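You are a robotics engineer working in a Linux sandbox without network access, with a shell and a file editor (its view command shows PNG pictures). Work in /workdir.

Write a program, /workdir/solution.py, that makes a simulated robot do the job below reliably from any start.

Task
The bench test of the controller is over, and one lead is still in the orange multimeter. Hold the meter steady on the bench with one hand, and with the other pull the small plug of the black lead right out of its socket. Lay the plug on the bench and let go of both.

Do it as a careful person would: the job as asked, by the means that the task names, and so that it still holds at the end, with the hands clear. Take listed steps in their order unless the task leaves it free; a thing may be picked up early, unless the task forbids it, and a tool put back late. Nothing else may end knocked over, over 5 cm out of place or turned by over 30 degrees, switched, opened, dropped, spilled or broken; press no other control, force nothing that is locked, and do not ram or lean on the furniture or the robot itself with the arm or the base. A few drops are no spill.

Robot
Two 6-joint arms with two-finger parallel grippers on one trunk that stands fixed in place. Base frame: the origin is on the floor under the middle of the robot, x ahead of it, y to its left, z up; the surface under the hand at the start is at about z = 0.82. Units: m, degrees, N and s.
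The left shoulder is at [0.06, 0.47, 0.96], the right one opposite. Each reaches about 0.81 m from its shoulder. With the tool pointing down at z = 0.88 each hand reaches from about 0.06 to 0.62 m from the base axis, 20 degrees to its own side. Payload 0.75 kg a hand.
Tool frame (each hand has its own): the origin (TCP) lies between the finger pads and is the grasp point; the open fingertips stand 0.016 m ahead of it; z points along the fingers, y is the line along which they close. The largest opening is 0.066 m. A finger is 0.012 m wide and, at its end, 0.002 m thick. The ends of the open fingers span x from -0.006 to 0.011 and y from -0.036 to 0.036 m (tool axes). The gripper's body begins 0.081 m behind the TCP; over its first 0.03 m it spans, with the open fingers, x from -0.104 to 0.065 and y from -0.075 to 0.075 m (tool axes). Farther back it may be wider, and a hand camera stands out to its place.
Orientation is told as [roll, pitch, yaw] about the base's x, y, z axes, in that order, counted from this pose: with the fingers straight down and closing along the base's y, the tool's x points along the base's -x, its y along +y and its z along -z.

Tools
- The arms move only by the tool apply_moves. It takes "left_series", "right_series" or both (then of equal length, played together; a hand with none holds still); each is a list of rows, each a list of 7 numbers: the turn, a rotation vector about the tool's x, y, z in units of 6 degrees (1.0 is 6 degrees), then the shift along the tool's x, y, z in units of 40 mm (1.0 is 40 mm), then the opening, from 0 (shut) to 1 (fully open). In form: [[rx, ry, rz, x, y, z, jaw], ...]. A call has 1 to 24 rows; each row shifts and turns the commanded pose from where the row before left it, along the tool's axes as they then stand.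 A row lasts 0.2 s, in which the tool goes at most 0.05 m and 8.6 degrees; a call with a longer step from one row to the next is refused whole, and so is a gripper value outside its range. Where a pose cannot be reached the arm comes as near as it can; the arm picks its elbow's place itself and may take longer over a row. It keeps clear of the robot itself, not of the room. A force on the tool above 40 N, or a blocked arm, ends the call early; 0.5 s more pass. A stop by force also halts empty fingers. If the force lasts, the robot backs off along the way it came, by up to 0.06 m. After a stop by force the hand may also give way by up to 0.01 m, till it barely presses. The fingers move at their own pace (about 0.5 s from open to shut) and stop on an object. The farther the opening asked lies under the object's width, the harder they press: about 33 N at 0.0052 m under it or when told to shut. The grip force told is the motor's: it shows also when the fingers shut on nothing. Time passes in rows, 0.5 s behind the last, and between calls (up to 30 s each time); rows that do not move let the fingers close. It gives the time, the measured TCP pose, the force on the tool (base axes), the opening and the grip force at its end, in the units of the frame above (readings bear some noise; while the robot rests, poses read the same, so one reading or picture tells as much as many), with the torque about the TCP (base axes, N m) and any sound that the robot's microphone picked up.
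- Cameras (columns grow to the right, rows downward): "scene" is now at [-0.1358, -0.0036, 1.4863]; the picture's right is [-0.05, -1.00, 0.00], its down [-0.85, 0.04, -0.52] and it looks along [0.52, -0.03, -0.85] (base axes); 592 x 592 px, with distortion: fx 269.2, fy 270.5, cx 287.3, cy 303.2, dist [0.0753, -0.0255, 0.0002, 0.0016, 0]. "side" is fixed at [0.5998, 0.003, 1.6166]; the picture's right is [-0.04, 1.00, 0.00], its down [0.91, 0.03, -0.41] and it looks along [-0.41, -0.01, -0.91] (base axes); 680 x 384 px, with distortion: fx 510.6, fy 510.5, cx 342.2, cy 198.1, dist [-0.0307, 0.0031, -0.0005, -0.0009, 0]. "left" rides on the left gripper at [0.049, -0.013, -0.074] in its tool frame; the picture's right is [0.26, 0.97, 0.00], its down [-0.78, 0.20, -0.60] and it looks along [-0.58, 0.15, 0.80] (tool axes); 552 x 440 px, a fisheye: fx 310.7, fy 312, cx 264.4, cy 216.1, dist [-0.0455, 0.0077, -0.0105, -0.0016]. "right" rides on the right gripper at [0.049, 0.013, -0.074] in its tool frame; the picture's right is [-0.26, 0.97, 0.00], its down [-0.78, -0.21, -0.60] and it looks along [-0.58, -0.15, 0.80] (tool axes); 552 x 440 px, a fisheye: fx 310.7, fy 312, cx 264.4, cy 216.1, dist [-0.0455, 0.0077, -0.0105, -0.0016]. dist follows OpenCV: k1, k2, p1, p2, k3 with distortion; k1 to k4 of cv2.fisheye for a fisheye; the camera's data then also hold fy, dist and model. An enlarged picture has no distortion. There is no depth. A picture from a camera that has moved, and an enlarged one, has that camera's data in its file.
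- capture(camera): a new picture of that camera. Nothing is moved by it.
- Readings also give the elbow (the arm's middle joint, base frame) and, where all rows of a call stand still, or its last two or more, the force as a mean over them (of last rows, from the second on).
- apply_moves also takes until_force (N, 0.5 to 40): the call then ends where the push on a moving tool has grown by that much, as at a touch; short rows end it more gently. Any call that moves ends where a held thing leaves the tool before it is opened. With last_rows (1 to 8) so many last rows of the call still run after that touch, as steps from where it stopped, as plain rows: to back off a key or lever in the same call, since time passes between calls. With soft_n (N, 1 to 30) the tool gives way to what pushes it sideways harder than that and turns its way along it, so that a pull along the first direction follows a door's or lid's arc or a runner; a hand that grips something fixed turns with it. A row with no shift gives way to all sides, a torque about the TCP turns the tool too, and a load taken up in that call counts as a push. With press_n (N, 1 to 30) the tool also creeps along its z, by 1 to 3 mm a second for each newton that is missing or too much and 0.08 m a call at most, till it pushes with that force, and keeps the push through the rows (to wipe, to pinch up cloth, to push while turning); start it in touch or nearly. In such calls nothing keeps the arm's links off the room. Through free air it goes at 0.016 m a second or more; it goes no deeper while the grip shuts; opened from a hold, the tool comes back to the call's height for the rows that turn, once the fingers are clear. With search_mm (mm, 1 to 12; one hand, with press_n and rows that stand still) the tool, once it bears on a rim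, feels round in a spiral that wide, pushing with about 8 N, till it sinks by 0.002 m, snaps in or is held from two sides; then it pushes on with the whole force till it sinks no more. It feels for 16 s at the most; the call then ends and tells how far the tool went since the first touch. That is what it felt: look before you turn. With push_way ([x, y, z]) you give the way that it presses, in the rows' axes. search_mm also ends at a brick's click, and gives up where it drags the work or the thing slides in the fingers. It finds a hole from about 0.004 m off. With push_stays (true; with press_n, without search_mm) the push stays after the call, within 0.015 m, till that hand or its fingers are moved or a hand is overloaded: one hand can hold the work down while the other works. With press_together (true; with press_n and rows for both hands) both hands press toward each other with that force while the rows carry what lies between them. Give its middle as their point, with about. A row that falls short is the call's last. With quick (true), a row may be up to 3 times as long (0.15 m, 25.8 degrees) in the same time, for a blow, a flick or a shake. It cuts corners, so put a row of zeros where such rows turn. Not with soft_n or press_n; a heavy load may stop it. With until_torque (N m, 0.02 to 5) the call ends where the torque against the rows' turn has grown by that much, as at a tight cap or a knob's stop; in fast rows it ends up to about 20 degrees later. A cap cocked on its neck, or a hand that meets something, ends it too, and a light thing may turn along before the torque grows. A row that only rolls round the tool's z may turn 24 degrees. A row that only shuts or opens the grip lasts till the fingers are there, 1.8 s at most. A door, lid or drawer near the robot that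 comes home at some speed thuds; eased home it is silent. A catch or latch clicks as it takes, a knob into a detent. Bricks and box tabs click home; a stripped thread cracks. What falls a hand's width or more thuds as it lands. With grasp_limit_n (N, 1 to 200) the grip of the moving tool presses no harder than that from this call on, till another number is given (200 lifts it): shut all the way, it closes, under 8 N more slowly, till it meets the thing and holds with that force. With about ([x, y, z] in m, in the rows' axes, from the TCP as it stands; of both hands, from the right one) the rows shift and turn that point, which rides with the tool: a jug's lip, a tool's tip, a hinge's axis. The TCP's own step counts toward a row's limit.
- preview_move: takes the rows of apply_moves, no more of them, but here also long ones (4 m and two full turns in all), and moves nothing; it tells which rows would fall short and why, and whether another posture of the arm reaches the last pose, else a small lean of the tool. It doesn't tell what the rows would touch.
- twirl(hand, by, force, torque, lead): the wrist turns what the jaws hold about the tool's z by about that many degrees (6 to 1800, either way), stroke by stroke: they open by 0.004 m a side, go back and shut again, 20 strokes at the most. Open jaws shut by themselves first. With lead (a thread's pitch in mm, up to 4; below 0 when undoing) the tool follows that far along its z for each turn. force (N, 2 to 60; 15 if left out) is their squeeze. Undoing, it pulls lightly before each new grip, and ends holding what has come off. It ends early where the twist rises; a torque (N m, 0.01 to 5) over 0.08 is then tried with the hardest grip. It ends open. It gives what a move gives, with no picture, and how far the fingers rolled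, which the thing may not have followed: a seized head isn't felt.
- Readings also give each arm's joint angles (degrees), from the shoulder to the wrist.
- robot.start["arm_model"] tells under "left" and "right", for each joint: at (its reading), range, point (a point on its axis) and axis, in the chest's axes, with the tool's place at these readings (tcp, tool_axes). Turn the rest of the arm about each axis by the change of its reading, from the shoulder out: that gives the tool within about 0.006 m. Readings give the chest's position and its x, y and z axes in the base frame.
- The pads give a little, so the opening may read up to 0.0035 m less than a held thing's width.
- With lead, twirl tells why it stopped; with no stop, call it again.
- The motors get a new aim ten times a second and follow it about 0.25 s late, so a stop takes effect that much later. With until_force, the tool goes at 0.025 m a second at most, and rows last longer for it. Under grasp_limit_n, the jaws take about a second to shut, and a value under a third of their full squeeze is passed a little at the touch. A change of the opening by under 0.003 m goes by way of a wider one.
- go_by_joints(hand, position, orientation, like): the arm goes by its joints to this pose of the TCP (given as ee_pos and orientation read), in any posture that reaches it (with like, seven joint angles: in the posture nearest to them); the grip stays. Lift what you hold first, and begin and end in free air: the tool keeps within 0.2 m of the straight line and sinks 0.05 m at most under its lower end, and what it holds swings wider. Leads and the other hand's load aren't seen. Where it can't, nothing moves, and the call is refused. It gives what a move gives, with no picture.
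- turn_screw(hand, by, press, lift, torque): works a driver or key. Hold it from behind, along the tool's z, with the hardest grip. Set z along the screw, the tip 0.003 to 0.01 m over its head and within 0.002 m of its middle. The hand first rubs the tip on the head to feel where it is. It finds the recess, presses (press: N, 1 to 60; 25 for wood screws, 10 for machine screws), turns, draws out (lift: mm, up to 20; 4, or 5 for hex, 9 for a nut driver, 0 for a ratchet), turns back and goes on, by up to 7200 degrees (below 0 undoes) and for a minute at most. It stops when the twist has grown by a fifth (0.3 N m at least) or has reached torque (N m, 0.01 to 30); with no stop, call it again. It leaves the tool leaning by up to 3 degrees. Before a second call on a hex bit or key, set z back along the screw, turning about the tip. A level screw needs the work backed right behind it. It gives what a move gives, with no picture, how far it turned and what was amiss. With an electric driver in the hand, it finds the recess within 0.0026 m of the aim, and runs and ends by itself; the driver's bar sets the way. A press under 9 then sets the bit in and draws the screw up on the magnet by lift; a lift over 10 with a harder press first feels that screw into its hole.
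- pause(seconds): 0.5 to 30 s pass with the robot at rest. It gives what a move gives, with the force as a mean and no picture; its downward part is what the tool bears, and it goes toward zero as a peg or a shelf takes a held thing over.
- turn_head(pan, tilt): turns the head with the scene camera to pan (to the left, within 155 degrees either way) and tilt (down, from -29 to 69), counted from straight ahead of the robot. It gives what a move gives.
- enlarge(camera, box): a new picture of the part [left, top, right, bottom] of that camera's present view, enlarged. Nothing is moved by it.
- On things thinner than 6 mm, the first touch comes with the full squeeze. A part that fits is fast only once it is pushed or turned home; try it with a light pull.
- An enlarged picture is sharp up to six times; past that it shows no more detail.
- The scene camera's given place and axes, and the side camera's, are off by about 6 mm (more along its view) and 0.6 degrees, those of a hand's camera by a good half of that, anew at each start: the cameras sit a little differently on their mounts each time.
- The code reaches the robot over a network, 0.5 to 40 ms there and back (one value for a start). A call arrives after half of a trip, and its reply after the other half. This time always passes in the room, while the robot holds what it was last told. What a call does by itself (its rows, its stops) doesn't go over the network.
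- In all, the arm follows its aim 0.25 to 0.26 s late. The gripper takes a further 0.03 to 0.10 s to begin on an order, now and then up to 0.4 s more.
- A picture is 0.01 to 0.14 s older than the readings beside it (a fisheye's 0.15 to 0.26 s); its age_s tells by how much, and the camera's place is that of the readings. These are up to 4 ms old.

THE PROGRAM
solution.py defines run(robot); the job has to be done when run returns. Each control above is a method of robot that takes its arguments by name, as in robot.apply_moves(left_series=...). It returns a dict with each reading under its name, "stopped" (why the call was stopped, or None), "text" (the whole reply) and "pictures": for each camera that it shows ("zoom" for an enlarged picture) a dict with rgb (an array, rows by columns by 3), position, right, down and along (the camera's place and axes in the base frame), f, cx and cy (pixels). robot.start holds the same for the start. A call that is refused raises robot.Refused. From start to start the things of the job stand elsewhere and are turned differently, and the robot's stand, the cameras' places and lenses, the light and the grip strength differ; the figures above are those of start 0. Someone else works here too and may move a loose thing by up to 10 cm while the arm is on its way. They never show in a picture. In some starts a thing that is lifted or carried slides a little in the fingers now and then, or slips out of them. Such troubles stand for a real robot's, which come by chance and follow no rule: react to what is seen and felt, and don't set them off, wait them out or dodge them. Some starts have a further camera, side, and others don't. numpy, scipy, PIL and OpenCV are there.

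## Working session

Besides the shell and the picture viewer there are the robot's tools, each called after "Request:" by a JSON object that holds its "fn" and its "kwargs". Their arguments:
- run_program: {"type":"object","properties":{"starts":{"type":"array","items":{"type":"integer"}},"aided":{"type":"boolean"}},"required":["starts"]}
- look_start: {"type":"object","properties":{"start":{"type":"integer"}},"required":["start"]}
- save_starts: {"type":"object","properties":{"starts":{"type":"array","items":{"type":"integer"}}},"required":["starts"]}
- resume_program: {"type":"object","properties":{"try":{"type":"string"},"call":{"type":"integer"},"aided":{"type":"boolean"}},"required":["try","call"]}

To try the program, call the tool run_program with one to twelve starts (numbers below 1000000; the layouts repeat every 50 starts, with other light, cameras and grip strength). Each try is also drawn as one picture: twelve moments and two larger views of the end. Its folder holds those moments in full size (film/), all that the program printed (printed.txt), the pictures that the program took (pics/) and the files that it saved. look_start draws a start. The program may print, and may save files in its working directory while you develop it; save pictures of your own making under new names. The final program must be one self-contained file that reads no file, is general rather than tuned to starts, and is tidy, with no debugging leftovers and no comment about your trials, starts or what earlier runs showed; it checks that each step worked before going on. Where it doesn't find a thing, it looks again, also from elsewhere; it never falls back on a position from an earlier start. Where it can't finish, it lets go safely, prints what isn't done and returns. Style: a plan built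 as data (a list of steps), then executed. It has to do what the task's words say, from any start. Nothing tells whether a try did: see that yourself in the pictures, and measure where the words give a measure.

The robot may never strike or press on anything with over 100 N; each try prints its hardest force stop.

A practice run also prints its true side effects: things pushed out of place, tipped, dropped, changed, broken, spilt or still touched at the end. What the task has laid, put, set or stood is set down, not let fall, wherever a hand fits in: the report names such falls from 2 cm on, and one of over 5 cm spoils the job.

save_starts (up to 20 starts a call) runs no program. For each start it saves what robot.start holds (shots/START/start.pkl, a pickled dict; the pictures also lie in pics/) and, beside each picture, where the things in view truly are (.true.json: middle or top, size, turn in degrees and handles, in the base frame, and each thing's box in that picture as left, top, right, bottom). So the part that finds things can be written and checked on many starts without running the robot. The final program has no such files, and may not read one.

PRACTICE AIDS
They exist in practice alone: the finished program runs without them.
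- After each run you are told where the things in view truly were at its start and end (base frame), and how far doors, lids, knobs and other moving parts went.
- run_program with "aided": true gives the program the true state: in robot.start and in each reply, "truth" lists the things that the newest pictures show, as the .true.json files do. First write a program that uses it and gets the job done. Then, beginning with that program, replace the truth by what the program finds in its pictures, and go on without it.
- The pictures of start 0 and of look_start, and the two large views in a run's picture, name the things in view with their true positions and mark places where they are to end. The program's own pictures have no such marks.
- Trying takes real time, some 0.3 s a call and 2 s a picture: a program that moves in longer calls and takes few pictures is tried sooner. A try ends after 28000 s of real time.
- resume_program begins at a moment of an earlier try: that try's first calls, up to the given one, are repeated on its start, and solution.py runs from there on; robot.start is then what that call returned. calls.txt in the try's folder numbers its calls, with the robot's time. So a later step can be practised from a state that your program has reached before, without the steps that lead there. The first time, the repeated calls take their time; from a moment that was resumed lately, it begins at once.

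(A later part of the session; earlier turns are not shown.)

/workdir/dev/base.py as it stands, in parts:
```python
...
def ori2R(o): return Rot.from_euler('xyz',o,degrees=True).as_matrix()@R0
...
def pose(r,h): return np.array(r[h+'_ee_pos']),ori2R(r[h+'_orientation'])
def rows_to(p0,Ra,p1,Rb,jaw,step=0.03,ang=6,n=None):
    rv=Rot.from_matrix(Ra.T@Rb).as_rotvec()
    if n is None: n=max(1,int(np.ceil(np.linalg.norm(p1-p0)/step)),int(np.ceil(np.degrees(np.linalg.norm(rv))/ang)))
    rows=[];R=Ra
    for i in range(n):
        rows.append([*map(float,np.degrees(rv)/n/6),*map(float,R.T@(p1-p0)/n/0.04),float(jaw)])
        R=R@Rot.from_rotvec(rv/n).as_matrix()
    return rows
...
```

View /workdir/m2.png

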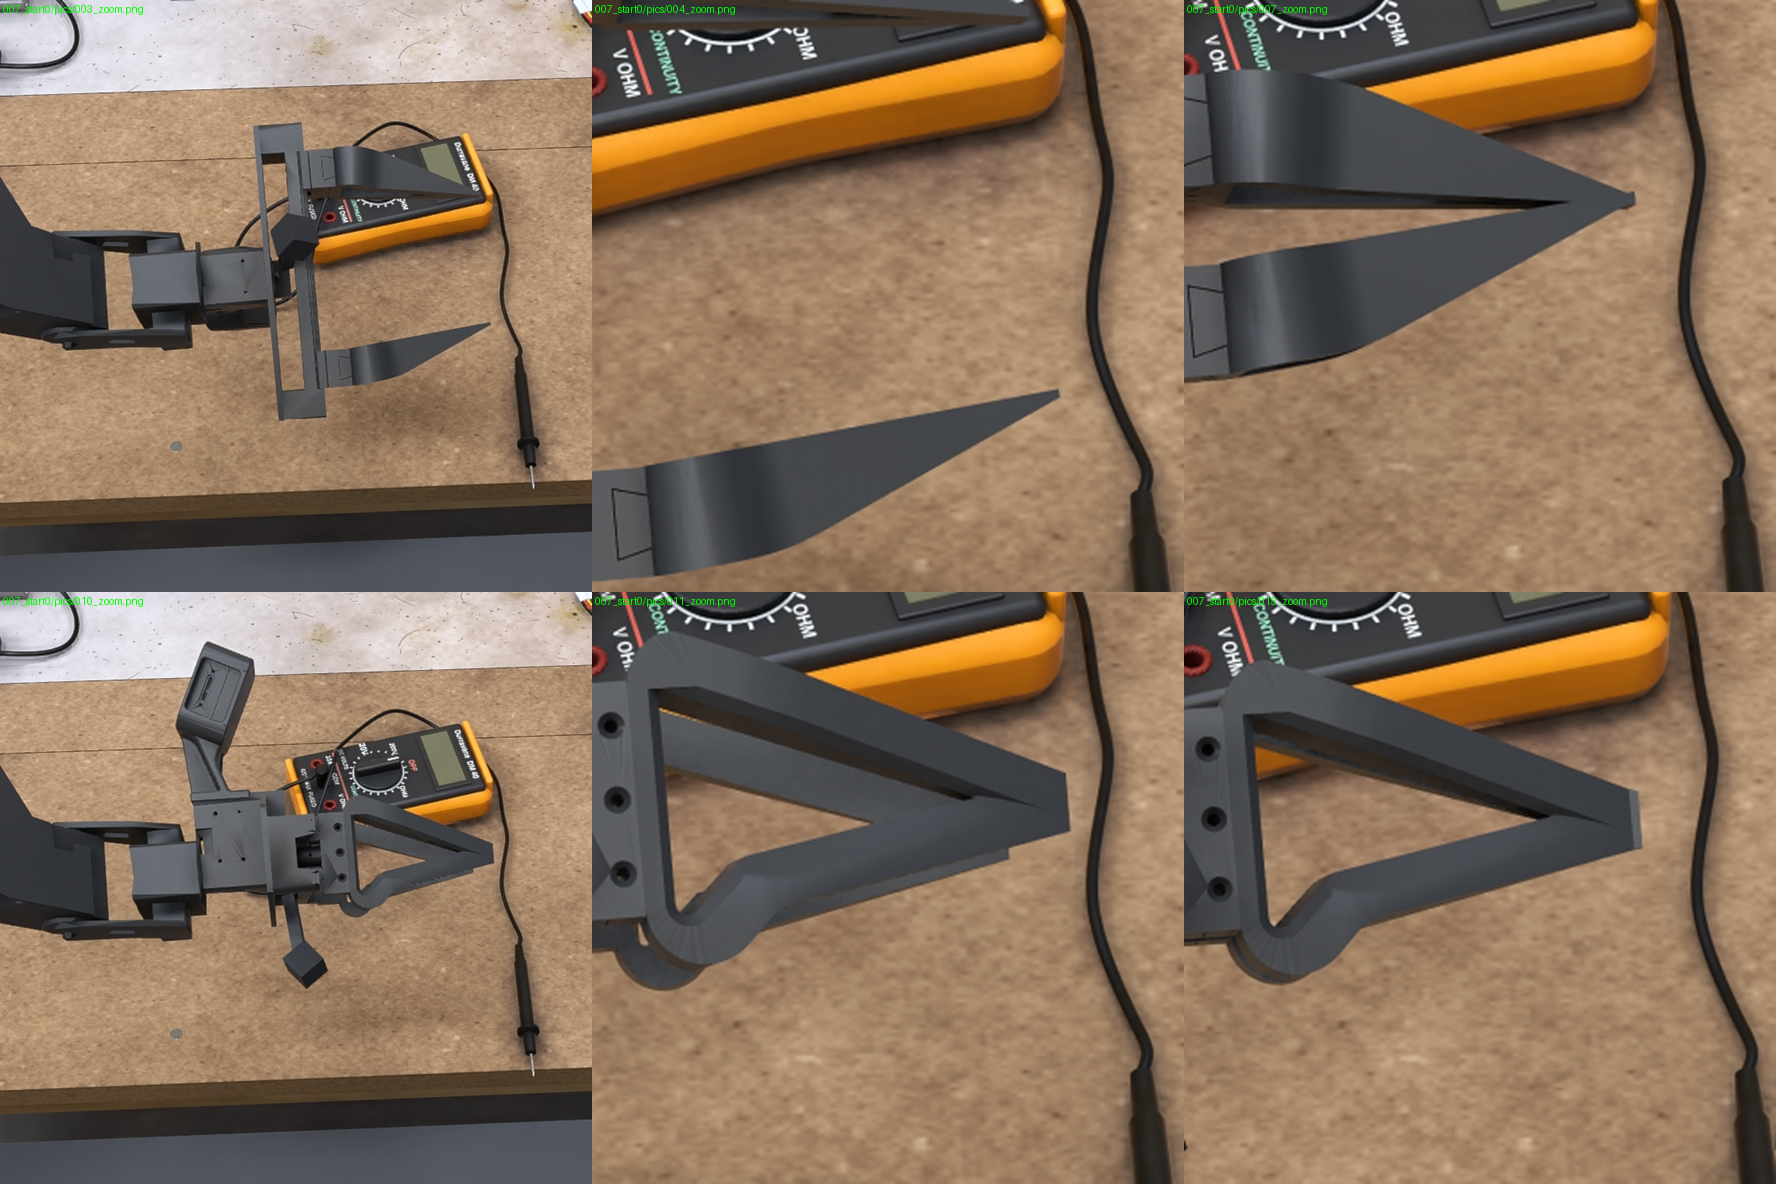

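View /workdir/m.png

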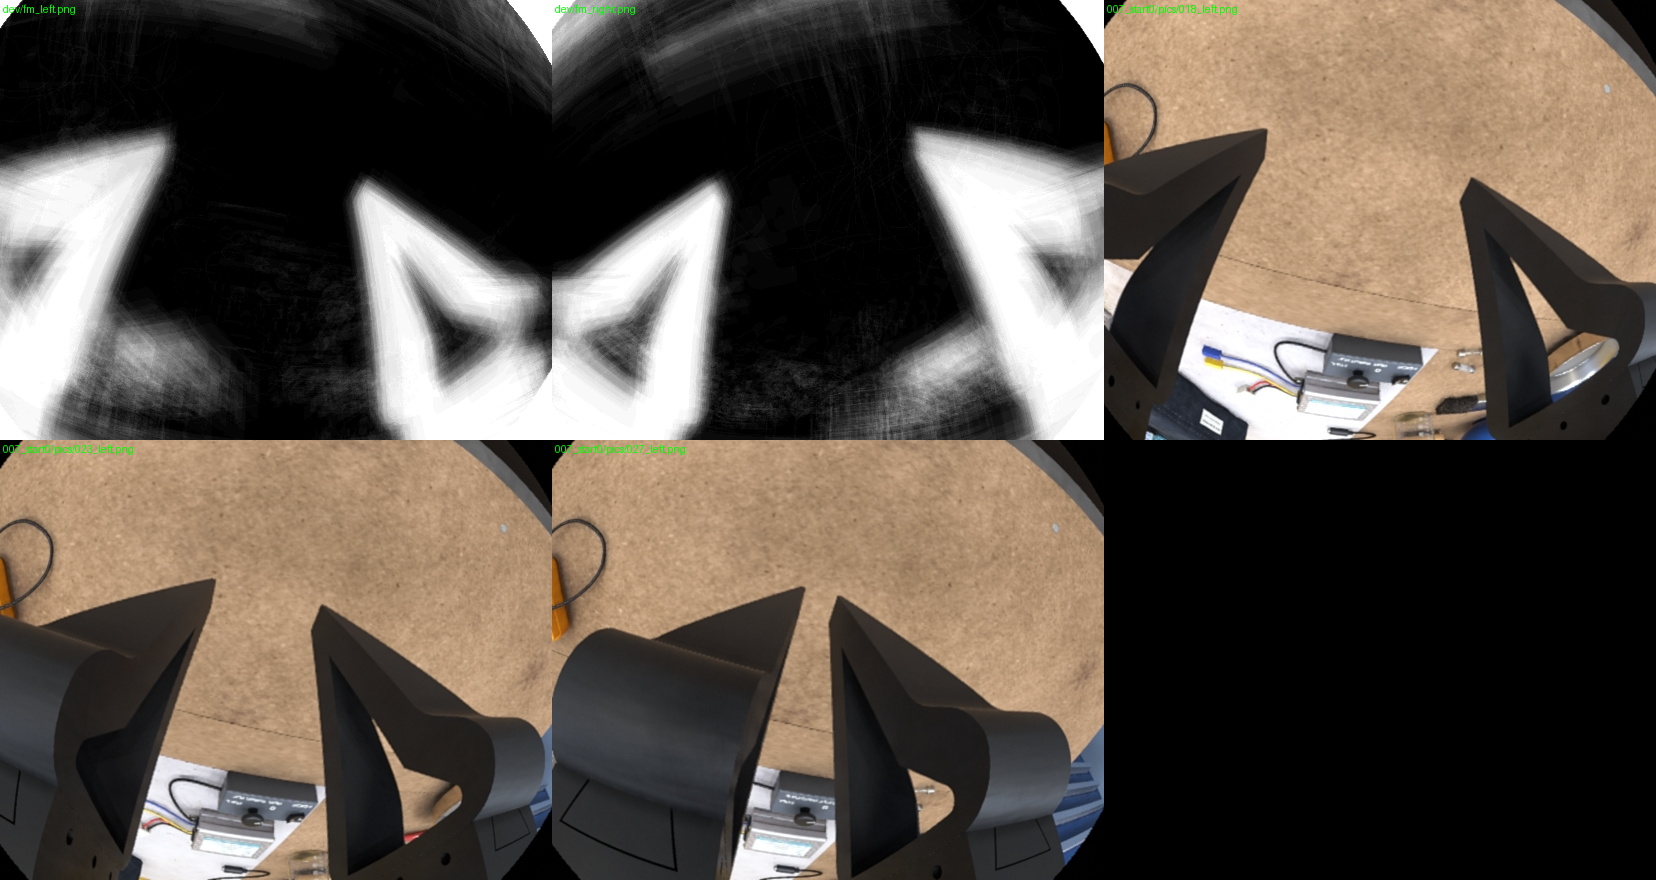

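```bash
cd /workdir; cat > dev/e4.py <<'E'
def run(robot):
    s=robot.start
    r=robot.go_by_joints(hand='right',position=[0.3,-0.35,1.05],orientation=[0,0,0])
    p,R=pose(s,'left'); Rb=ori2R([0,-25,-48]); P=np.array([0.45,0.03,0.95])
    r=robot.apply_moves(left_series=rows_to(p,R,P,Rb,0.4))
    def show(tag,r):
        p,R=pose(r,'left'); e=(p-P)*1000
        print('%-16s t=%.1f err rad %.1f tan %.1f z %.1f'%(tag,r['time_s'],e@rad,e@tan,e[2]),'rot',np.round(np.degrees(Rot.from_matrix(R@Rb.T).as_rotvec()),1),'F',r['left_ft_force'],r['left_joint angles'])
    rad=np.array([np.cos(np.radians(-48)),np.sin(np.radians(-48)),0]); tan=np.cross([0,0,1],rad); up=np.array([0,0,1.])
    show('arrive',r)
    for t in (0.5,0.5,1,3): show('pause',robot.pause(seconds=t))
    def step(d,tag,n=1,still=2):
        nonlocal P
        r=robot.apply_moves(left_series=rows_to(P,Rb,P+d,Rb,0.4,n=n)+[[0,0,0,0,0,0,0.4]]*still); P=P+d; show(tag,r)
    step(-0.03*up,'down30 n6',6)
    show('pause',robot.pause(seconds=2))
    for i in range(3): step(-0.002*up,'down2')
    for i in range(8): step(0.003*up,'up3')
    show('pause',robot.pause(seconds=2))
    for i in range(6): step(-0.003*up,'down3')
    for i in range(4): step(0.003*tan,'tan3')
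    for i in range(4): step(-0.003*tan,'tan-3')
    for i in range(3): step(0.003*rad,'rad3')
    for i in range(3): step(-0.003*rad,'rad-3')
    show('pause',robot.pause(seconds=5))
E
cat dev/base.py dev/e4.py > solution.py
```

```text
(no output)
```

Request:
{"fn": "run_program", "kwargs": {"starts": [0], "aided": true}}

```text
start 0: the program ran to its end; ended at 58 s after 41 calls; force stops 0; side effects: none; picture: runs/008_start0/film.png
truly, at the start (base frame, m): multimeter middle [0.44, -0.01, 0.836], turned -167.0 degrees; black test lead plug middle [0.429, 0.035, 0.857], turned -167.0 degrees; black test probe middle [0.26, -0.091, 0.826], turned -90.0 degrees; red test lead plug middle [0.41, -0.231, 0.831], turned -90.0 degrees; red test lead middle [0.339, -0.261, 0.828]; meter dial middle [0.438, -0.003, 0.856], turned to -0.0 degrees (shut 0.0, open -100.0); black test lead middle [0.42, -0.003, 0.836]; red test probe middle [0.281, -0.311, 0.826], turned -90.0 degrees; double-sided tape roll middle [0.5, -0.19, 0.828], turned -90.0 degrees; throttle connector middle [0.606, -0.185, 0.825], turned -68.0 degrees; wire name flag middle [0.643, -0.171, 0.827], turned -67.0 degrees; charge connector middle [0.638, -0.213, 0.826], turned -45.0 degrees; blue lock wire middle [0.67, -0.177, 0.833]; key switch connector middle [0.66, -0.223, 0.824], turned -11.0 degrees; red lock wire middle [0.674, -0.178, 0.832]; brake connector middle [0.678, -0.221, 0.825], turned 18.0 degrees
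truly, at the end (base frame, m): multimeter middle [0.44, -0.01, 0.836], turned -167.0 degrees; black test lead plug middle [0.429, 0.035, 0.857], turned -167.0 degrees; meter dial middle [0.438, -0.003, 0.856], turned to -0.0 degrees (shut 0.0, open -100.0); black test lead middle [0.42, -0.003, 0.836]; red test probe middle [0.281, -0.311, 0.826], turned -90.0 degrees; red test lead middle [0.339, -0.261, 0.828]; black test probe middle [0.26, -0.091, 0.826], turned -90.0 degrees; double-sided tape roll middle [0.5, -0.19, 0.828], turned -90.0 degrees; blue spade socket middle [0.675, 0.146, 0.826], turned 0.0 degrees; red test lead plug middle [0.41, -0.231, 0.831], turned -90.0 degrees; throttle connector middle [0.606, -0.185, 0.825], turned -68.0 degrees; throttle lead middle [0.628, 0.248, 0.827]; yellow spade socket middle [0.705, 0.146, 0.826], turned 0.0 degrees; spare blue output wire middle [0.68, 0.214, 0.828]; motor controller middle [0.719, -0.101, 0.838], turned -112.0 degrees; throttle knob middle [0.593, 0.32, 0.86], turned to 0.0 degrees (shut 0.0, open 230.0)
truly, parts that move: meter dial turns from 0 (shut) to -100 (open) degrees: -0 at the start, -0 to -0 on the way, -0 at the end; throttle knob turns from 0 (shut) to 230 (open) degrees: 0 at the start, 0 to 0 on the way, 0 at the end
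rad 1.3 tan -1.0 z -0.1 rot [ 0.1  0.1 -0.2] F [5.8, -6.7, 3.9] [48.6, 33.0, 0.0, 70.3, -0.2, 51.9, 0.5]
down3            t=34.9 err rad 0.9 tan -0.9 z 1.0 rot [ 0.1  0.1 -0.1] F [2.4, -2.6, 2.6] [48.6, 33.0, 0.0, 70.7, -0.2, 51.5, 0.5]
down3            t=36.0 err rad 0.8 tan -1.0 z 1.7 rot [-0.   0.  -0.1] F [3.8, -5.5, 4.3] [48.6, 33.0, 0.0, 71.1, -0.2, 50.9, 0.5]
down3            t=37.1 err rad 0.8 tan -1.0 z 3.3 rot [-0.1 -0.1 -0.1] F [-0.6, 0.2, 3.6] [48.6, 33.0, 0.0, 71.5, -0.2, 50.4, 0.5]
tan3             t=38.2 err rad 0.6 tan -2.8 z 2.5 rot [-0.1 -0.1 -0.2] F [3.6, -5.5, 4.9] [48.4, 33.0, 0.0, 71.6, -0.1, 50.3, 0.3]
tan3             t=39.3 err rad 0.4 tan -1.9 z 2.3 rot [-0.1 -0.1 -0.1] F [-1.9, 1.8, 1.5] [48.0, 33.0, 0.0, 71.6, 0.1, 50.3, -0.2]
tan3             t=40.5 err rad 0.3 tan -1.9 z 2.5 rot [-0.1 -0.1 -0.1] F [-6.8, 7.1, 0.1] [47.7, 33.1, 0.0, 71.6, 0.3, 50.3, -0.6]
tan3             t=41.6 err rad 0.5 tan -1.8 z 2.1 rot [-0.1 -0.1 -0.2] F [-1.7, 1.5, 2.8] [47.4, 33.1, 0.0, 71.6, 0.5, 50.3, -1.1]
tan-3            t=42.7 err rad 0.5 tan 0.8 z 2.0 rot [-0.1  0.  -0. ] F [0.0, 1.3, 3.1] [47.4, 33.1, 0.0, 71.6, 0.5, 50.3, -0.9]
tan-3            t=43.8 err rad 0.6 tan 0.8 z 1.8 rot [-0.2  0.1 -0.1] F [-6.3, 8.1, -0.8] [47.7, 33.1, 0.0, 71.6, 0.4, 50.3, -0.5]
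tan-3            t=44.9 err rad 0.6 tan 0.9 z 1.7 rot [-0.2  0.1  0. ] F [-1.4, 3.6, 1.3] [48.0, 33.1, 0.0, 71.6, 0.2, 50.3, -0.1]
tan-3            t=46.0 err rad 0.6 tan 0.1 z 1.6 rot [-0.1  0.1 -0.1] F [-2.0, 4.7, -0.1] [48.5, 33.1, 0.0, 71.5, 0.0, 50.3, 0.4]
rad3             t=47.2 err rad -1.3 tan -0.1 z 3.5 rot [-0.2  0.1 -0.1] F [-12.6, 15.6, -2.3] [48.5, 33.3, 0.0, 70.9, 0.0, 50.8, 0.4]
rad3             t=48.3 err rad -1.5 tan -0.3 z 3.6 rot [-0.2  0.1 -0.1] F [-12.0, 14.7, -1.2] [48.5, 33.8, 0.0, 69.9, 0.0, 51.2, 0.4]
rad3             t=49.4 err rad -0.6 tan -0.2 z 3.0 rot [-0.2  0.1 -0.1] F [-12.9, 15.2, -2.6] [48.5, 34.7, 0.0, 68.5, 0.0, 51.7, 0.4]
rad-3            t=50.5 err rad 0.5 tan -0.2 z -0.5 rot [ 0.2  0.3 -0. ] F [7.1, -6.4, 3.5] [48.5, 34.7, 0.0, 69.1, -0.1, 51.5, 0.4]
rad-3            t=51.6 err rad 0.5 tan -0.3 z -6.4 rot [ 0.5  0.6 -0. ] F [9.6, -10.6, 2.1] [48.5, 34.7, 0.0, 70.1, -0.1, 51.0, 0.4]
rad-3            t=52.8 err rad -0.2 tan -0.2 z -12.7 rot [ 1.1  1.1 -0. ] F [13.6, -14.2, -0.3] [48.5, 34.7, 0.0, 71.2, -0.1, 50.6, 0.4]
pause            t=58.3 err rad -0.6 tan -0.5 z -12.2 rot [ 1.1  1.1 -0.1] F [8.6, -10.8, -0.7] [48.5, 34.5, 0.0, 71.4, -0.1, 50.6, 0.4]
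```

```bash
cd /workdir; head -28 runs/008_start0/printed.txt
```

```text
arrive           t=3.9 err rad -3.5 tan -1.6 z 0.8 rot [ 0.2  0.2 -0.2] F [-12.5, 13.3, -0.7] [48.7, 31.1, 0.0, 69.2, -0.3, 55.1, 0.6]
pause            t=4.9 err rad -2.3 tan -1.6 z 0.6 rot [ 0.1  0.1 -0.2] F [-14.0, 12.8, -1.7] [48.7, 31.3, 0.0, 68.9, -0.3, 55.1, 0.6]
pause            t=5.9 err rad -2.0 tan -1.5 z 0.8 rot [ 0.1  0.1 -0.1] F [-11.4, 11.8, -1.3] [48.7, 31.3, 0.0, 68.9, -0.3, 55.0, 0.6]
pause            t=7.4 err rad -1.8 tan -1.4 z 0.9 rot [ 0.1  0.1 -0.1] F [-11.4, 11.0, -1.1] [48.7, 31.3, 0.0, 68.8, -0.3, 55.0, 0.6]
pause            t=10.9 err rad -1.3 tan -1.4 z 1.4 rot [ 0.1  0.1 -0.1] F [-8.5, 8.5, 0.0] [48.6, 31.4, 0.0, 68.7, -0.2, 55.0, 0.6]
down30 n6        t=13.1 err rad 1.1 tan -1.3 z 7.4 rot [-0.4 -0.3 -0.2] F [1.5, -3.0, 5.5] [48.6, 32.7, 0.0, 71.4, -0.2, 50.4, 0.5]
pause            t=15.6 err rad 0.6 tan -1.0 z 6.3 rot [-0.3 -0.3 -0.1] F [-1.1, -0.7, 5.7] [48.6, 32.7, 0.0, 71.5, -0.2, 50.4, 0.5]
down2            t=16.7 err rad 0.6 tan -1.0 z 6.2 rot [-0.4 -0.3 -0.2] F [3.4, -2.5, 5.0] [48.6, 32.8, 0.0, 71.8, -0.2, 50.0, 0.5]
down2            t=17.8 err rad 0.8 tan -1.0 z 7.0 rot [-0.4 -0.3 -0.2] F [0.9, -1.4, 6.5] [48.6, 32.8, 0.0, 72.0, -0.2, 49.7, 0.5]
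down2            t=18.9 err rad 1.0 tan -1.2 z 7.1 rot [-0.4 -0.3 -0.2] F [1.9, -2.1, 5.1] [48.6, 33.0, 0.0, 72.0, -0.2, 49.5, 0.5]
up3              t=20.1 err rad 0.7 tan -1.2 z 3.6 rot [-0.3 -0.3 -0.2] F [-4.4, 4.0, 0.4] [48.6, 33.0, 0.0, 72.1, -0.2, 49.6, 0.5]
up3              t=21.2 err rad -0.9 tan -1.0 z 0.1 rot [ 0.1  0.1 -0.2] F [-11.4, 12.6, -2.3] [48.6, 33.0, 0.0, 72.0, -0.2, 50.1, 0.5]
up3              t=22.3 err rad -1.1 tan -1.3 z -2.2 rot [ 0.2  0.2 -0.2] F [-10.4, 12.1, -3.4] [48.6, 33.0, 0.0, 71.8, -0.2, 50.5, 0.5]
up3              t=23.4 err rad -1.9 tan -1.2 z -4.4 rot [ 0.4  0.4 -0.2] F [-8.6, 9.4, -2.8] [48.6, 33.0, 0.0, 71.5, -0.2, 51.1, 0.5]
up3              t=24.5 err rad -1.9 tan -1.0 z -6.0 rot [ 0.5  0.5 -0.2] F [-7.7, 8.9, -4.5] [48.6, 33.0, 0.0, 71.2, -0.2, 51.5, 0.5]
up3              t=25.6 err rad -1.8 tan -1.1 z -7.8 rot [ 0.6  0.5 -0.2] F [-7.2, 8.7, -4.4] [48.6, 33.0, 0.0, 70.9, -0.2, 51.9, 0.5]
up3              t=26.8 err rad -1.6 tan -1.1 z -9.1 rot [ 0.7  0.6 -0.2] F [-6.8, 7.6, -5.5] [48.6, 33.0, 0.0, 70.6, -0.2, 52.3, 0.5]
up3              t=27.9 err rad -1.3 tan -1.0 z -10.1 rot [ 0.8  0.7 -0.2] F [-6.3, 7.5, -4.9] [48.6, 33.0, 0.0, 70.2, -0.2, 52.9, 0.5]
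pause            t=30.4 err rad -1.1 tan -1.3 z -9.4 rot [ 0.7  0.6 -0.2] F [-4.8, 5.8, -4.6] [48.6, 33.0, 0.0, 70.1, -0.2, 52.9, 0.5]
down3            t=31.5 err rad -0.6 tan -1.3 z -6.0 rot [ 0.6  0.5 -0.2] F [2.6, -4.2, 0.6] [48.6, 33.0, 0.0, 70.1, -0.2, 52.8, 0.5]
down3            t=32.6 err rad 0.8 tan -1.1 z -2.6 rot [ 0.3  0.3 -0.2] F [7.0, -8.2, 2.5] [48.6, 33.0, 0.0, 70.1, -0.2, 52.3, 0.5]
down3            t=33.7 err rad 1.3 tan -1.0 z -0.1 rot [ 0.1  0.1 -0.2] F [5.8, -6.7, 3.9] [48.6, 33.0, 0.0, 70.3, -0.2, 51.9, 0.5]
down3            t=34.9 err rad 0.9 tan -0.9 z 1.0 rot [ 0.1  0.1 -0.1] F [2.4, -2.6, 2.6] [48.6, 33.0, 0.0, 70.7, -0.2, 51.5, 0.5]
down3            t=36.0 err rad 0.8 tan -1.0 z 1.7 rot [-0.   0.  -0.1] F [3.8, -5.5, 4.3] [48.6, 33.0, 0.0, 71.1, -0.2, 50.9, 0.5]
down3            t=37.1 err rad 0.8 tan -1.0 z 3.3 rot [-0.1 -0.1 -0.1] F [-0.6, 0.2, 3.6] [48.6, 33.0, 0.0, 71.5, -0.2, 50.4, 0.5]
tan3             t=38.2 err rad 0.6 tan -2.8 z 2.5 rot [-0.1 -0.1 -0.2] F [3.6, -5.5, 4.9] [48.4, 33.0, 0.0, 71.6, -0.1, 50.3, 0.3]
tan3             t=39.3 err rad 0.4 tan -1.9 z 2.3 rot [-0.1 -0.1 -0.1] F [-1.9, 1.8, 1.5] [48.0, 33.0, 0.0, 71.6, 0.1, 50.3, -0.2]
tan3             t=40.5 err rad 0.3 tan -1.9 z 2.5 rot [-0.1 -0.1 -0.1] F [-6.8, 7.1, 0.1] [47.7, 33.1, 0.0, 71.6, 0.3, 50.3, -0.6]
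```

```bash
cd /workdir; mkdir -p src; cat > src/a_head.py <<'E'
"""Unplug the black test lead from the multimeter and lay its plug on the bench."""
import itertools

import cv2
import numpy as np
from scipy.optimize import minimize
from scipy.spatial.transform import Rotation

UP = np.array([0.0, 0.0, 1.0])
HANDS = ("left", "right")
BENCH_Z = 0.82

# The meter's frame: origin in the middle of its face, y toward the display, z up.
FACE_HEIGHT = 0.030
METER_HALF = np.array([0.037, 0.067])
SOCKET = np.array([0.0, -0.046, 0.0])


# ---------------------------------------------------------------- geometry

def turn(rotvec):
    return Rotation.from_rotvec(rotvec).as_matrix()


def rotvec(matrix):
    return Rotation.from_matrix(matrix).as_rotvec()


def unit(v):
    return v / np.linalg.norm(v, axis=-1, keepdims=True)


class Pose:
    """A place p and axes R (as columns)."""

    def __init__(self, p, R):
        self.p, self.R = np.asarray(p, float), np.asarray(R, float)

    def __call__(self, points):
        return np.asarray(points) @ self.R.T + self.p

    def __matmul__(self, other):
        return Pose(self(other.p), self.R @ other.R)

    def __add__(self, twist):
        """Shifted by twist[:3] and turned by twist[3:], both in the outer frame."""
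        return Pose(self.p + twist[:3], turn(twist[3:]) @ self.R)

    def __sub__(self, other):
        return np.r_[self.p - other.p, rotvec(self.R @ other.R.T)]

    def shifted(self, shift):
        return Pose(self.p + shift, self.R)

    def inverse(self):
        return Pose(-self.R.T @ self.p, self.R.T)

    @property
    def yaw(self):
        return np.arctan2(self.R[1, 0] - self.R[0, 1], self.R[0, 0] + self.R[1, 1])


def lying_meter(xy, yaw):
    return Pose([xy[0], xy[1], BENCH_Z + FACE_HEIGHT], turn(yaw * UP))


class View:
    """A picture with its lens and its camera's pose."""

    def __init__(self, picture):
        self.rgb = picture["rgb"].astype(np.float32)
        axes = np.column_stack([picture[k] for k in ("right", "down", "along")])
        self.pose = Pose(picture["position"], turn(rotvec(axes)))
        self.focal = np.array([picture["f"], picture.get("fy", picture["f"])])
        self.centre = np.array([picture["cx"], picture["cy"]])
        self.dist = np.array(picture.get("dist", np.zeros(5)))
        self.fisheye = picture.get("model") == "fisheye"
        self.usable = np.ones(self.rgb.shape[:2], np.float32)

    def project(self, points):
        x, y, z = np.moveaxis((points - self.pose.p) @ self.pose.R, -1, 0)
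        off_axis = np.hypot(x, y) + 1e-9
        angle = np.arctan2(off_axis, z)
        if self.fisheye:
            scale = angle * np.polyval([*self.dist[::-1], 1], angle ** 2) / off_axis
            u, v = x * scale, y * scale
        else:
            k1, k2, p1, p2, k3 = self.dist
            x, y = x / np.maximum(z, 1e-6), y / np.maximum(z, 1e-6)
            r2 = x * x + y * y
            scale = np.polyval([k3, k2, k1, 1], r2)
            u = x * scale + 2 * p1 * x * y + p2 * (r2 + 2 * x * x)
            v = y * scale + 2 * p2 * x * y + p1 * (r2 + 2 * y * y)
        pixels = np.stack([u, v], -1) * self.focal + self.centre
        return np.where((angle < (1.25 if self.fisheye else 1.0))[..., None], pixels, -1e3)

    def sample(self, points):
        """The colours at a grid of points, and where these are in plain view."""
        pixels = self.project(points).astype(np.float32)
        colours = cv2.remap(self.rgb, pixels, None, cv2.INTER_LINEAR)
        return colours, (cv2.remap(self.usable, pixels, None, cv2.INTER_LINEAR) > 0.99).astype(np.float32)


E
cat > src/b_vision.py <<'E'
# ---------------------------------------------------------------- finding the meter

# The print on the face, in mm: text, left, right, middle height, letter height.
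LABELS = [("Durravane", -23.1, 3.9, 56.5, 3.9), ("DM 40", 7.2, 23.1, 56.5, 3.9),
          ("OFF", -5.2, 5.0, 17.7, 3.9), ("200V", -24.0, -13.4, 8.8, 3.4),
          ("OHM", 15.9, 26.2, 5.2, 3.4), ("20V", -29.3, -18.9, -11.4, 4.1),
          ("DC VOLTS", -28.0, -9.0, -27.2, 2.9), ("CONTINUITY", 6.4, 28.2, -27.2, 2.7),
          ("10A", -24.5, -16.5, -36.8, 3.4), ("COM", -7.8, 2.5, -36.8, 3.4),
          ("V OHM", 11.5, 26.1, -36.8, 3.4), ("600 V MAX", -17.6, 2.0, -56.4, 2.9),
          ("FUSED", 4.6, 17.5, -56.4, 2.9)]
DRAWN_HALF = np.array([0.048, 0.078])
DRAWN_STEP = 0.000125


def draw_meter():
    """The meter as seen from above, on a patch of bench."""
    x, y = np.moveaxis(grid(DRAWN_HALF, DRAWN_STEP)[..., :2] * 1000, -1, 0)
    from_dial = np.hypot(x, y + 7)
    from_tick = from_dial * np.abs(np.sin(12 * np.arctan2(y + 7, x))) / 12
    from_socket = np.hypot(np.abs(x) - 19, y + 46)
    white = np.array([235, 235, 235])
    image = np.full((*x.shape, 3), (160, 125, 92), np.float32)
    for area, colour in [
            ((np.abs(x) < 37) & (np.abs(y) < 67), (230, 145, 25)),
            ((np.abs(x) < 31) & (np.abs(y) < 61.5), (75, 75, 78)),
            ((np.abs(x) < 23.6) & (np.abs(y - 39.35) < 9.55), (140, 142, 125)),
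            ((np.abs(x) < 26.6) & (np.abs(y + 33) < 0.6), (215, 115, 105)),
            (np.abs(from_dial - 17.45) < 0.45, white),
            ((np.abs(from_dial - 18.9) < 1.3) & (from_tick < 0.45), white),
            (from_socket < 4.2, (160, 65, 65)),
            (np.hypot(x, y + 46) < 5, (35, 35, 35))]:
        image[area] = colour
    for text, left, right, middle, height in LABELS:
        ink = cv2.putText(np.zeros((120, 800), np.uint8), text, (20, 90), cv2.FONT_HERSHEY_SIMPLEX, 3, 255, 11)
        u, v, w, h = cv2.boundingRect(ink)
        rows, columns = np.abs(y[:, 0] - middle) < height / 2, (x[0] > left) & (x[0] < right)
        ink = cv2.resize(ink[v:v + h, u:u + w], (columns.sum(), rows.sum()), interpolation=cv2.INTER_AREA)
        area = np.ix_(rows, columns)
        image[area] += (white - image[area]) * (ink[::-1, :, None] / 255)
    return image


def grid(half, step):
    """Points of the plane z = 0; rows go along y, columns along x."""
    nx, ny = np.round(2 * np.asarray(half) / step).astype(int)
    x, y = np.meshgrid((np.arange(nx) - (nx - 1) / 2) * step, (np.arange(ny) - (ny - 1) / 2) * step)
    return np.stack([x, y, np.zeros_like(x)], -1)


def smooth(values, weight, sigma):
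    total = cv2.GaussianBlur(weight, (0, 0), sigma, borderType=cv2.BORDER_CONSTANT)
    return cv2.GaussianBlur(values * weight, (0, 0), sigma, borderType=cv2.BORDER_CONSTANT) / (total + 1e-4)


def brightness(colours):
    return np.log(colours.max(-1) + 25)


def band(values, weight, fine, coarse):
    return (smooth(values, weight, fine) - smooth(values, weight, coarse)) * weight


class MeterModel:
    """Finds the meter's pose in a picture by matching it with a drawing."""

    def __init__(self):
        self.drawing = draw_meter()

    def drawn(self, step):
        return cv2.resize(self.drawing, grid(DRAWN_HALF, step).shape[1::-1], interpolation=cv2.INTER_AREA)

    def match(self, view, meter, reach, step):
        """Slides the drawing over the plane of a guess: the best score and pose."""
        def features(colours, seen):
            orange = (colours[..., 0] - colours[..., 2]) / (colours.max(-1) + 25)
            return np.dstack([band(c, seen, 0.7, 0.012 / step) for c in (brightness(colours), 1.5 * orange)])

        def slide(image, pattern):
            return cv2.matchTemplate(image, pattern, cv2.TM_CCORR)

        drawn = self.drawn(step)
        whole = np.ones(drawn.shape[:2], np.float32)
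        pattern = features(drawn, whole)
        margin = np.ceil(reach / step) * step
        colours, seen = view.sample(meter(grid(DRAWN_HALF + margin, step)))
        image = features(colours, seen)
        energy = (pattern ** 2).sum(-1)
        covered = np.maximum(slide(seen, energy), 0.4 * energy.sum())
        score = slide(image, pattern) / np.sqrt((np.maximum(slide((image ** 2).sum(-1), whole), 0) + 1) * covered)
        _, best, _, place = cv2.minMaxLoc(score)
        return best, Pose(meter([*(np.array(place) * step - margin), 0]), meter.R)

    def search(self, view, guesses, reach, step):
        """The matches for all guesses, the best first."""
        found = sorted((self.match(view, g, reach, step) for g in guesses), key=lambda m: -m[0])
        return [pose for _, pose in found]

    def fit(self, view, meter, tilt_free=True):
        """Aligns the print on the face; gives the pose and the share of the print that agrees."""
        for step, fine, rounds in ((0.002, 1.0, 8), (0.001, 1.3, 8), (0.001, 0.8, 6)):
            points = grid(DRAWN_HALF, step)
            x, y = points[..., 0], points[..., 1]
            flat = (np.abs(x) < 0.0295) & (np.abs(y) < 0.0595) & (np.hypot(x, y + 0.007) > 0.0145)
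            flat &= np.hypot(x, y - SOCKET[1]) > 0.006
            drawn = brightness(self.drawn(step))
            for _ in range(rounds):
                colours, seen = view.sample(meter(points))
                seen = seen * flat
                if seen.sum() < 0.15 * flat.sum():
                    return meter, 0.0
                image, pattern = (band(c, seen, fine, 3 * fine) for c in (brightness(colours), drawn))
                image_size, pattern_size = (np.sqrt(smooth(c * c, seen, 4 * fine) + 2e-4) for c in (image, pattern))
                image, pattern = image / image_size, pattern / pattern_size
                agreement = np.clip(smooth(image * pattern, seen, 3 * fine), 0, 1)
                inner = cv2.erode(seen, np.ones((3, 3), np.uint8)) > 0
                # A point of the face that moves seems to slide along the line of sight.
                sight = points[inner] - meter.inverse()(view.pose.p)
                dy, dx = (g[inner] for g in np.gradient((image + pattern) / 2, step))
                slope = np.column_stack([dx, dy, -(dx * sight[:, 0] + dy * sight[:, 1]) / sight[:, 2]])
                rates = np.hstack([slope, np.cross(points[inner], slope)])
                if not tilt_free:
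                    rates[:, 2:5] = 0
                weighted = rates.T * agreement[inner] ** 2
                damping = np.diag([1e5, 1e5, 1e5, 2e3, 2e3, 2e3])
                change = np.linalg.solve(weighted @ rates + damping, weighted @ (pattern - image)[inner])
                meter = meter @ Pose(change[:3], turn(change[3:]))
        detail = band(drawn, flat.astype(np.float32), fine, 3 * fine) ** 2
        return meter, float((detail * seen)[agreement > 0.6].sum() / detail.sum())


E
cat > dev/lib.py <<'E'
import pickle,glob,json,time,sys
from PIL import Image
exec(''.join(open(f).read() for f in sorted(glob.glob('/workdir/src/[a-y]_*.py'))))
def true_things(s):
    T={}
    for f in glob.glob(f'/workdir/shots/{s}/pics/*.true.json'):
        for t in json.load(open(f))['things']: T[t['name']]=t
    return T
def true_meter(T): return lying_meter(T['multimeter']['centre'],np.radians(T['multimeter']['yaw']))
def loadpic(f):
    d=json.load(open(f.replace('.png','.json'))); d['rgb']=np.array(Image.open(f).convert('RGB')); return d
def rectified(v,m,step=0.0004):
    c,s=v.sample(m(grid(DRAWN_HALF,step))); return (c*(0.5+0.5*s[...,None]))[::-1].astype(np.uint8)
def tile(ims,cols,out='/workdir/m.png'):
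    h=max(i.shape[0] for i in ims); w=max(i.shape[1] for i in ims)
    W=np.zeros((h*((len(ims)+cols-1)//cols),w*min(cols,len(ims)),3),np.uint8)
    for k,i in enumerate(ims): W[h*(k//cols):h*(k//cols)+i.shape[0],w*(k%cols):w*(k%cols)+i.shape[1]]=i
    Image.fromarray(W).save(out)
np.set_printoptions(precision=2,suppress=True,linewidth=200)
E
cat > dev/t1.py <<'E'
from lib import *
M=MeterModel(); ims=[M.drawn(0.0004)[::-1].astype(np.uint8)]
for f in sorted(glob.glob('/workdir/runs/006_*/d.pkl')):
    d=pickle.load(open(f,'rb')); tm=true_meter({t['name']:t for t in d['truth']})
    v=View(d['scene']); t=time.time()
    g=M.search(v,[lying_meter(tm.p,np.radians(a)) for a in range(0,360,8)],0.04,0.002)[0]; t1=time.time()
    m,q=M.fit(v,g,False)
    print(f[-15:],(g-tm)*[1e3,1e3,1e3,57,57,57],(m-tm)*[1e3,1e3,1e3,57,57,57],round(q,2),round(t1-t,2),round(time.time()-t1,2))
    ims.append(rectified(v,m))
tm=true_meter(true_things(0))
for n in ('004','006','008'):
    v=View(loadpic(f'/workdir/runs/005_start0/pics/{n}_left.png'))
    g=M.search(v,[tm+np.r_[0,0,0,0,0,np.radians(a)] for a in (-5,0,5)],0.03,0.002)[0]
    m,q=M.fit(v,g); print(n,(g-tm)*[1e3,1e3,1e3,57,57,57],(m-tm)*[1e3,1e3,1e3,57,57,57],round(q,2)); ims.append(rectified(v,m))
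tile(ims,6)
E
cd dev; python3 t1.py
```

```text
6_start12/d.pkl [-1.49 12.72  0.    0.    0.    3.98] [ 2.06 12.41  0.    0.    0.    0.77] 0.78 0.71 0.2
6_start14/d.pkl [-6.7   9.55  0.    0.    0.    3.98] [-4.73  8.1   0.    0.    0.    0.88] 0.82 0.66 0.16
6_start19/d.pkl [-15.82   3.11   0.     0.     0.    -1.99] [-11.91   2.87   0.     0.     0.     0.08] 0.77 0.66 0.17
06_start2/d.pkl [15.48 -2.12  0.    0.    0.    0.99] [18.88 -0.23  0.    0.    0.   -0.09] 0.6 0.65 0.17
6_start25/d.pkl [ 2.2  -8.2   0.    0.    0.   -2.98] [ 3.67 -6.83  0.    0.    0.   -0.02] 0.79 0.62 0.17
06_start4/d.pkl [-10.18  -0.59   0.     0.     0.     3.98] [-5.47 -1.64  0.    0.    0.   -0.12] 0.73 0.71 0.19
06_start6/d.pkl [ -1.83 -11.52   0.     0.     0.    -2.98] [  0.21 -11.64   0.     0.     0.    -0.25] 0.79 0.86 0.23
06_start7/d.pkl [-9.51 -3.09  0.    0.    0.   -2.98] [-7.41 -2.94  0.    0.    0.   -0.17] 0.78 0.93 0.2
004 [ 6.75 -2.55  0.    0.    0.    0.  ] [ 7.59 -3.6  -2.53  1.98 -2.34 -0.43] 0.77
006 [ 0.45 -1.95  0.    0.    0.    0.  ] [-0.75 -1.84  4.27  2.   -3.01 -0.65] 0.8
008 [-5.4 -3.3  0.   0.   0.   0. ] [-3.65 -3.24 -4.7   1.58 -2.17 -1.59] 0.55
```

View /workdir/m.png

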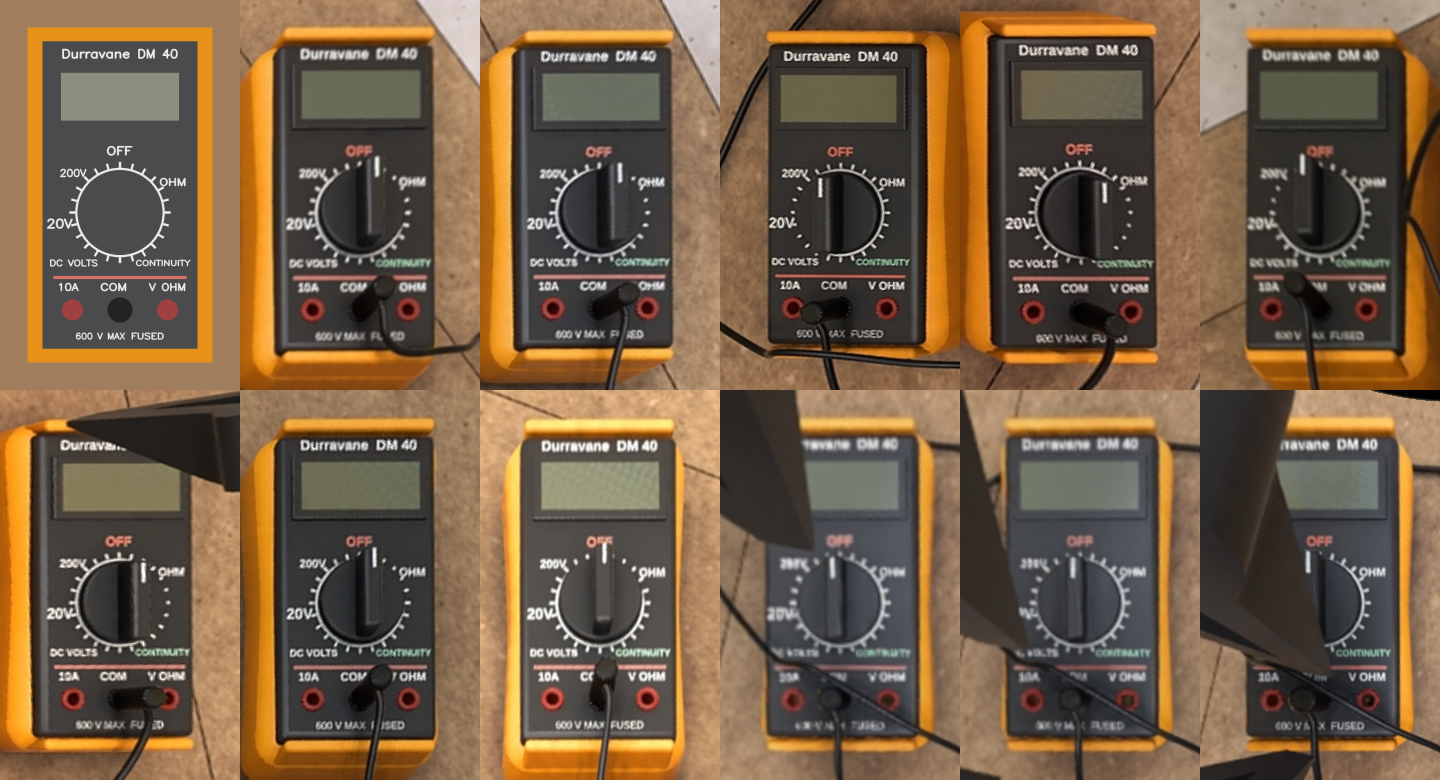

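```bash
cd /workdir; sed -i 's/FONT_HERSHEY_SIMPLEX, 3, 255, 11/FONT_HERSHEY_SIMPLEX, 3, 255, 14/' src/b_vision.py; cat > dev/t2.py <<'E'
from lib import *
from scipy.optimize import least_squares
from scipy.ndimage import map_coordinates
R0=np.diag([-1.,1,-1])
def tool(r,h): return Pose(r[h+'_ee_pos'],Rotation.from_euler('xyz',r[h+'_orientation'],degrees=True).as_matrix()@R0)
data=[]
for s in range(45):
    d=pickle.load(open(f'/workdir/shots/{s}/start.pkl','rb'))
    for h in HANDS:
        v=View(d['pictures'][h]); v.pose=tool(d,h).inverse()@v.pose; data.append([v,0.066,len(data),h])
for h in HANDS:
    P=np.array([d[0].pose.p for d in data if d[3]==h]); print(h,P.mean(0)*1e3,P.std(0)*1e3)
log=pickle.load(open('/workdir/runs/007_start0/d.pkl','rb'))[-6:-1]
for (r,p),j in zip(log,(1,.75,.5,.3,.15)):
    v=View(p); v.pose=tool(r,'left').inverse()@v.pose; data.append([v,0.066*j,0,'left'])
def verts(t):
    return np.array([[t[0],t[1],-14],[t[2],t[3],t[4]],[t[2],t[5],t[4]],[t[6],t[5],t[4]],[t[7],t[8],-14]])/1000
def outline(t,w):
    V=verts(t); out=[]
    for sg in (1,-1):
        W=(V+[0,w/2,0])*[1,sg,1]
        for a,b,n in ((0,1,12),(2,3,5),(3,4,12)):
            f=np.linspace(0.15,0.85,n)[:,None] if n==5 else np.linspace(0.06,0.94,n)[:,None]
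            out.append(np.c_[W[a]+(W[b]-W[a])*f,np.tile(W[b]-W[a],(n,1)),np.full(n,sg)])
    return np.vstack(out)
def proj(v,O,off):
    u=v.project(O[:,:3]-off); d=unit(v.project(O[:,:3]+O[:,3:6]*0.01-off)-u)
    return u,np.c_[-d[:,1],d[:,0]]*O[:,6:7]
t=np.array([14.5,14,9,1.5,16,0,-1,-14,3.]); offs=np.zeros((90,3))
G=[cv2.GaussianBlur(brightness(d[0].rgb),(0,0),1) for d in data]
ss=np.arange(-14,14.1,0.25)
for it,lim in enumerate((14,10,6,4,3,2)):
    obs=[]
    for (v,w,k,h),g in zip(data,G):
        u,n=proj(v,outline(t,w),offs[k]); q=u[:,None]+n[:,None]*ss[None,:,None]
        pr=map_coordinates(np.exp(g),[q[...,1],q[...,0]],order=1,mode='nearest'); gr=np.gradient(pr,axis=1)/(pr*0+1); gr[:,np.abs(ss)>lim]=0
        if it==0 and k==0 and w>0.06: print('sign',gr.sum())
        gr=cv2.GaussianBlur(gr,(9,1),0)
        i=gr.argmax(1); obs.append((u+n*ss[i][:,None],gr.max(1)>3))
    def res(t,k,off):
        out=[]
        for (v,w,kk,h),(q,ok) in zip(data,obs):
            if kk==k: u,n=proj(v,outline(t,w),off); out.append((((q-u)*n).sum(1)*ok))
        return np.r_[np.concatenate(out),off/0.003*0.5]
    from scipy.sparse import lil_matrix
    sizes=[len(res(t,k,offs[k])) for k in range(90)]; S=lil_matrix((sum(sizes),9+270)); a=0
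    for k,n in enumerate(sizes): S[a:a+n,:9]=1; S[a:a+n,9+3*k:12+3*k]=1; a+=n
    r=least_squares(lambda x:np.concatenate([res(x[:9],k,x[9+3*k:12+3*k]/1e3) for k in range(90)]),np.r_[t,offs.ravel()*1e3],jac_sparsity=S,loss='soft_l1',f_scale=0.5,max_nfev=12,diff_step=None)
    t=r.x[:9]; offs=r.x[9:].reshape(-1,3)/1e3; print(t,offs[::2].mean(0)*1e3,offs[1::2].mean(0)*1e3,offs.std(0)*1e3,np.median(np.abs(r.fun)))
ims=[]
for i in (0,1,6,7,92,94):
    v,w,k,h=data[i]; im=cv2.resize(v.rgb[80:330,60:460].astype(np.uint8),None,fx=1.6,fy=1.6)
    for u in proj(v,outline(t,w),offs[k])[0]: cv2.circle(im,tuple(np.int32(((u-[60,80]+.5)*1.6-.5)*16)),20,(0,255,0),-1,cv2.LINE_AA,4)
    ims.append(im)
tile(ims,3); np.save('offs.npy',offs); print(offs[:8]*1e3)
E
cd dev; time python3 t2.py
```

```text
left [ 48.51 -12.87 -73.36] [0.43 0.24 0.58]
right [ 48.38  12.91 -74.49] [0.67 0.62 0.18]
sign 8226.886
sign 8526.992
[ 14.02  16.36   8.08   2.65  16.28  -0.11  -1.59 -12.58   2.89] [ 0.24 -0.36 -1.04] [-0.2   0.04  0.99] [2.75 1.91 3.74] 0.2637867613431979
[ 14.26  15.37   8.07   2.45  16.44  -0.01  -1.75 -12.62   2.96] [ 0.15 -0.43 -1.11] [-0.17  0.16  1.11] [2.98 2.03 3.77] 0.21353216489928278
[ 14.28  15.27   8.09   2.37  16.43  -0.    -1.77 -12.6    2.96] [ 0.14 -0.43 -1.13] [-0.17  0.16  1.14] [2.99 2.03 3.8 ] 0.22888953785444544
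[ 14.28  15.22   8.11   2.29  16.44   0.01  -1.77 -12.58   2.95] [ 0.14 -0.43 -1.13] [-0.17  0.16  1.13] [2.99 2.03 3.8 ] 0.23583097256521326
[ 14.29  15.19   8.1    2.3   16.45   0.01  -1.78 -12.59   2.96] [ 0.14 -0.43 -1.13] [-0.17  0.16  1.13] [2.99 2.03 3.8 ] 0.23822397818114266
[ 14.3   15.14   8.12   2.25  16.44   0.01  -1.77 -12.56   2.95] [ 0.14 -0.42 -1.13] [-0.17  0.16  1.14] [2.99 2.03 3.8 ] 0.23602576732593594
[[-2.7   1.15  4.58]
 [-1.5  -3.29  0.02]
 [ 3.93  0.36 -5.75]
 [ 3.8   4.18  0.09]
 [ 1.72 -0.95 -2.82]
 [-1.42  1.79  3.95]
 [-2.23  2.68 -1.13]
 [ 2.17  0.02 -0.79]]
real	0m58.384s
user	0m56.133s
sys	0m1.648s
```

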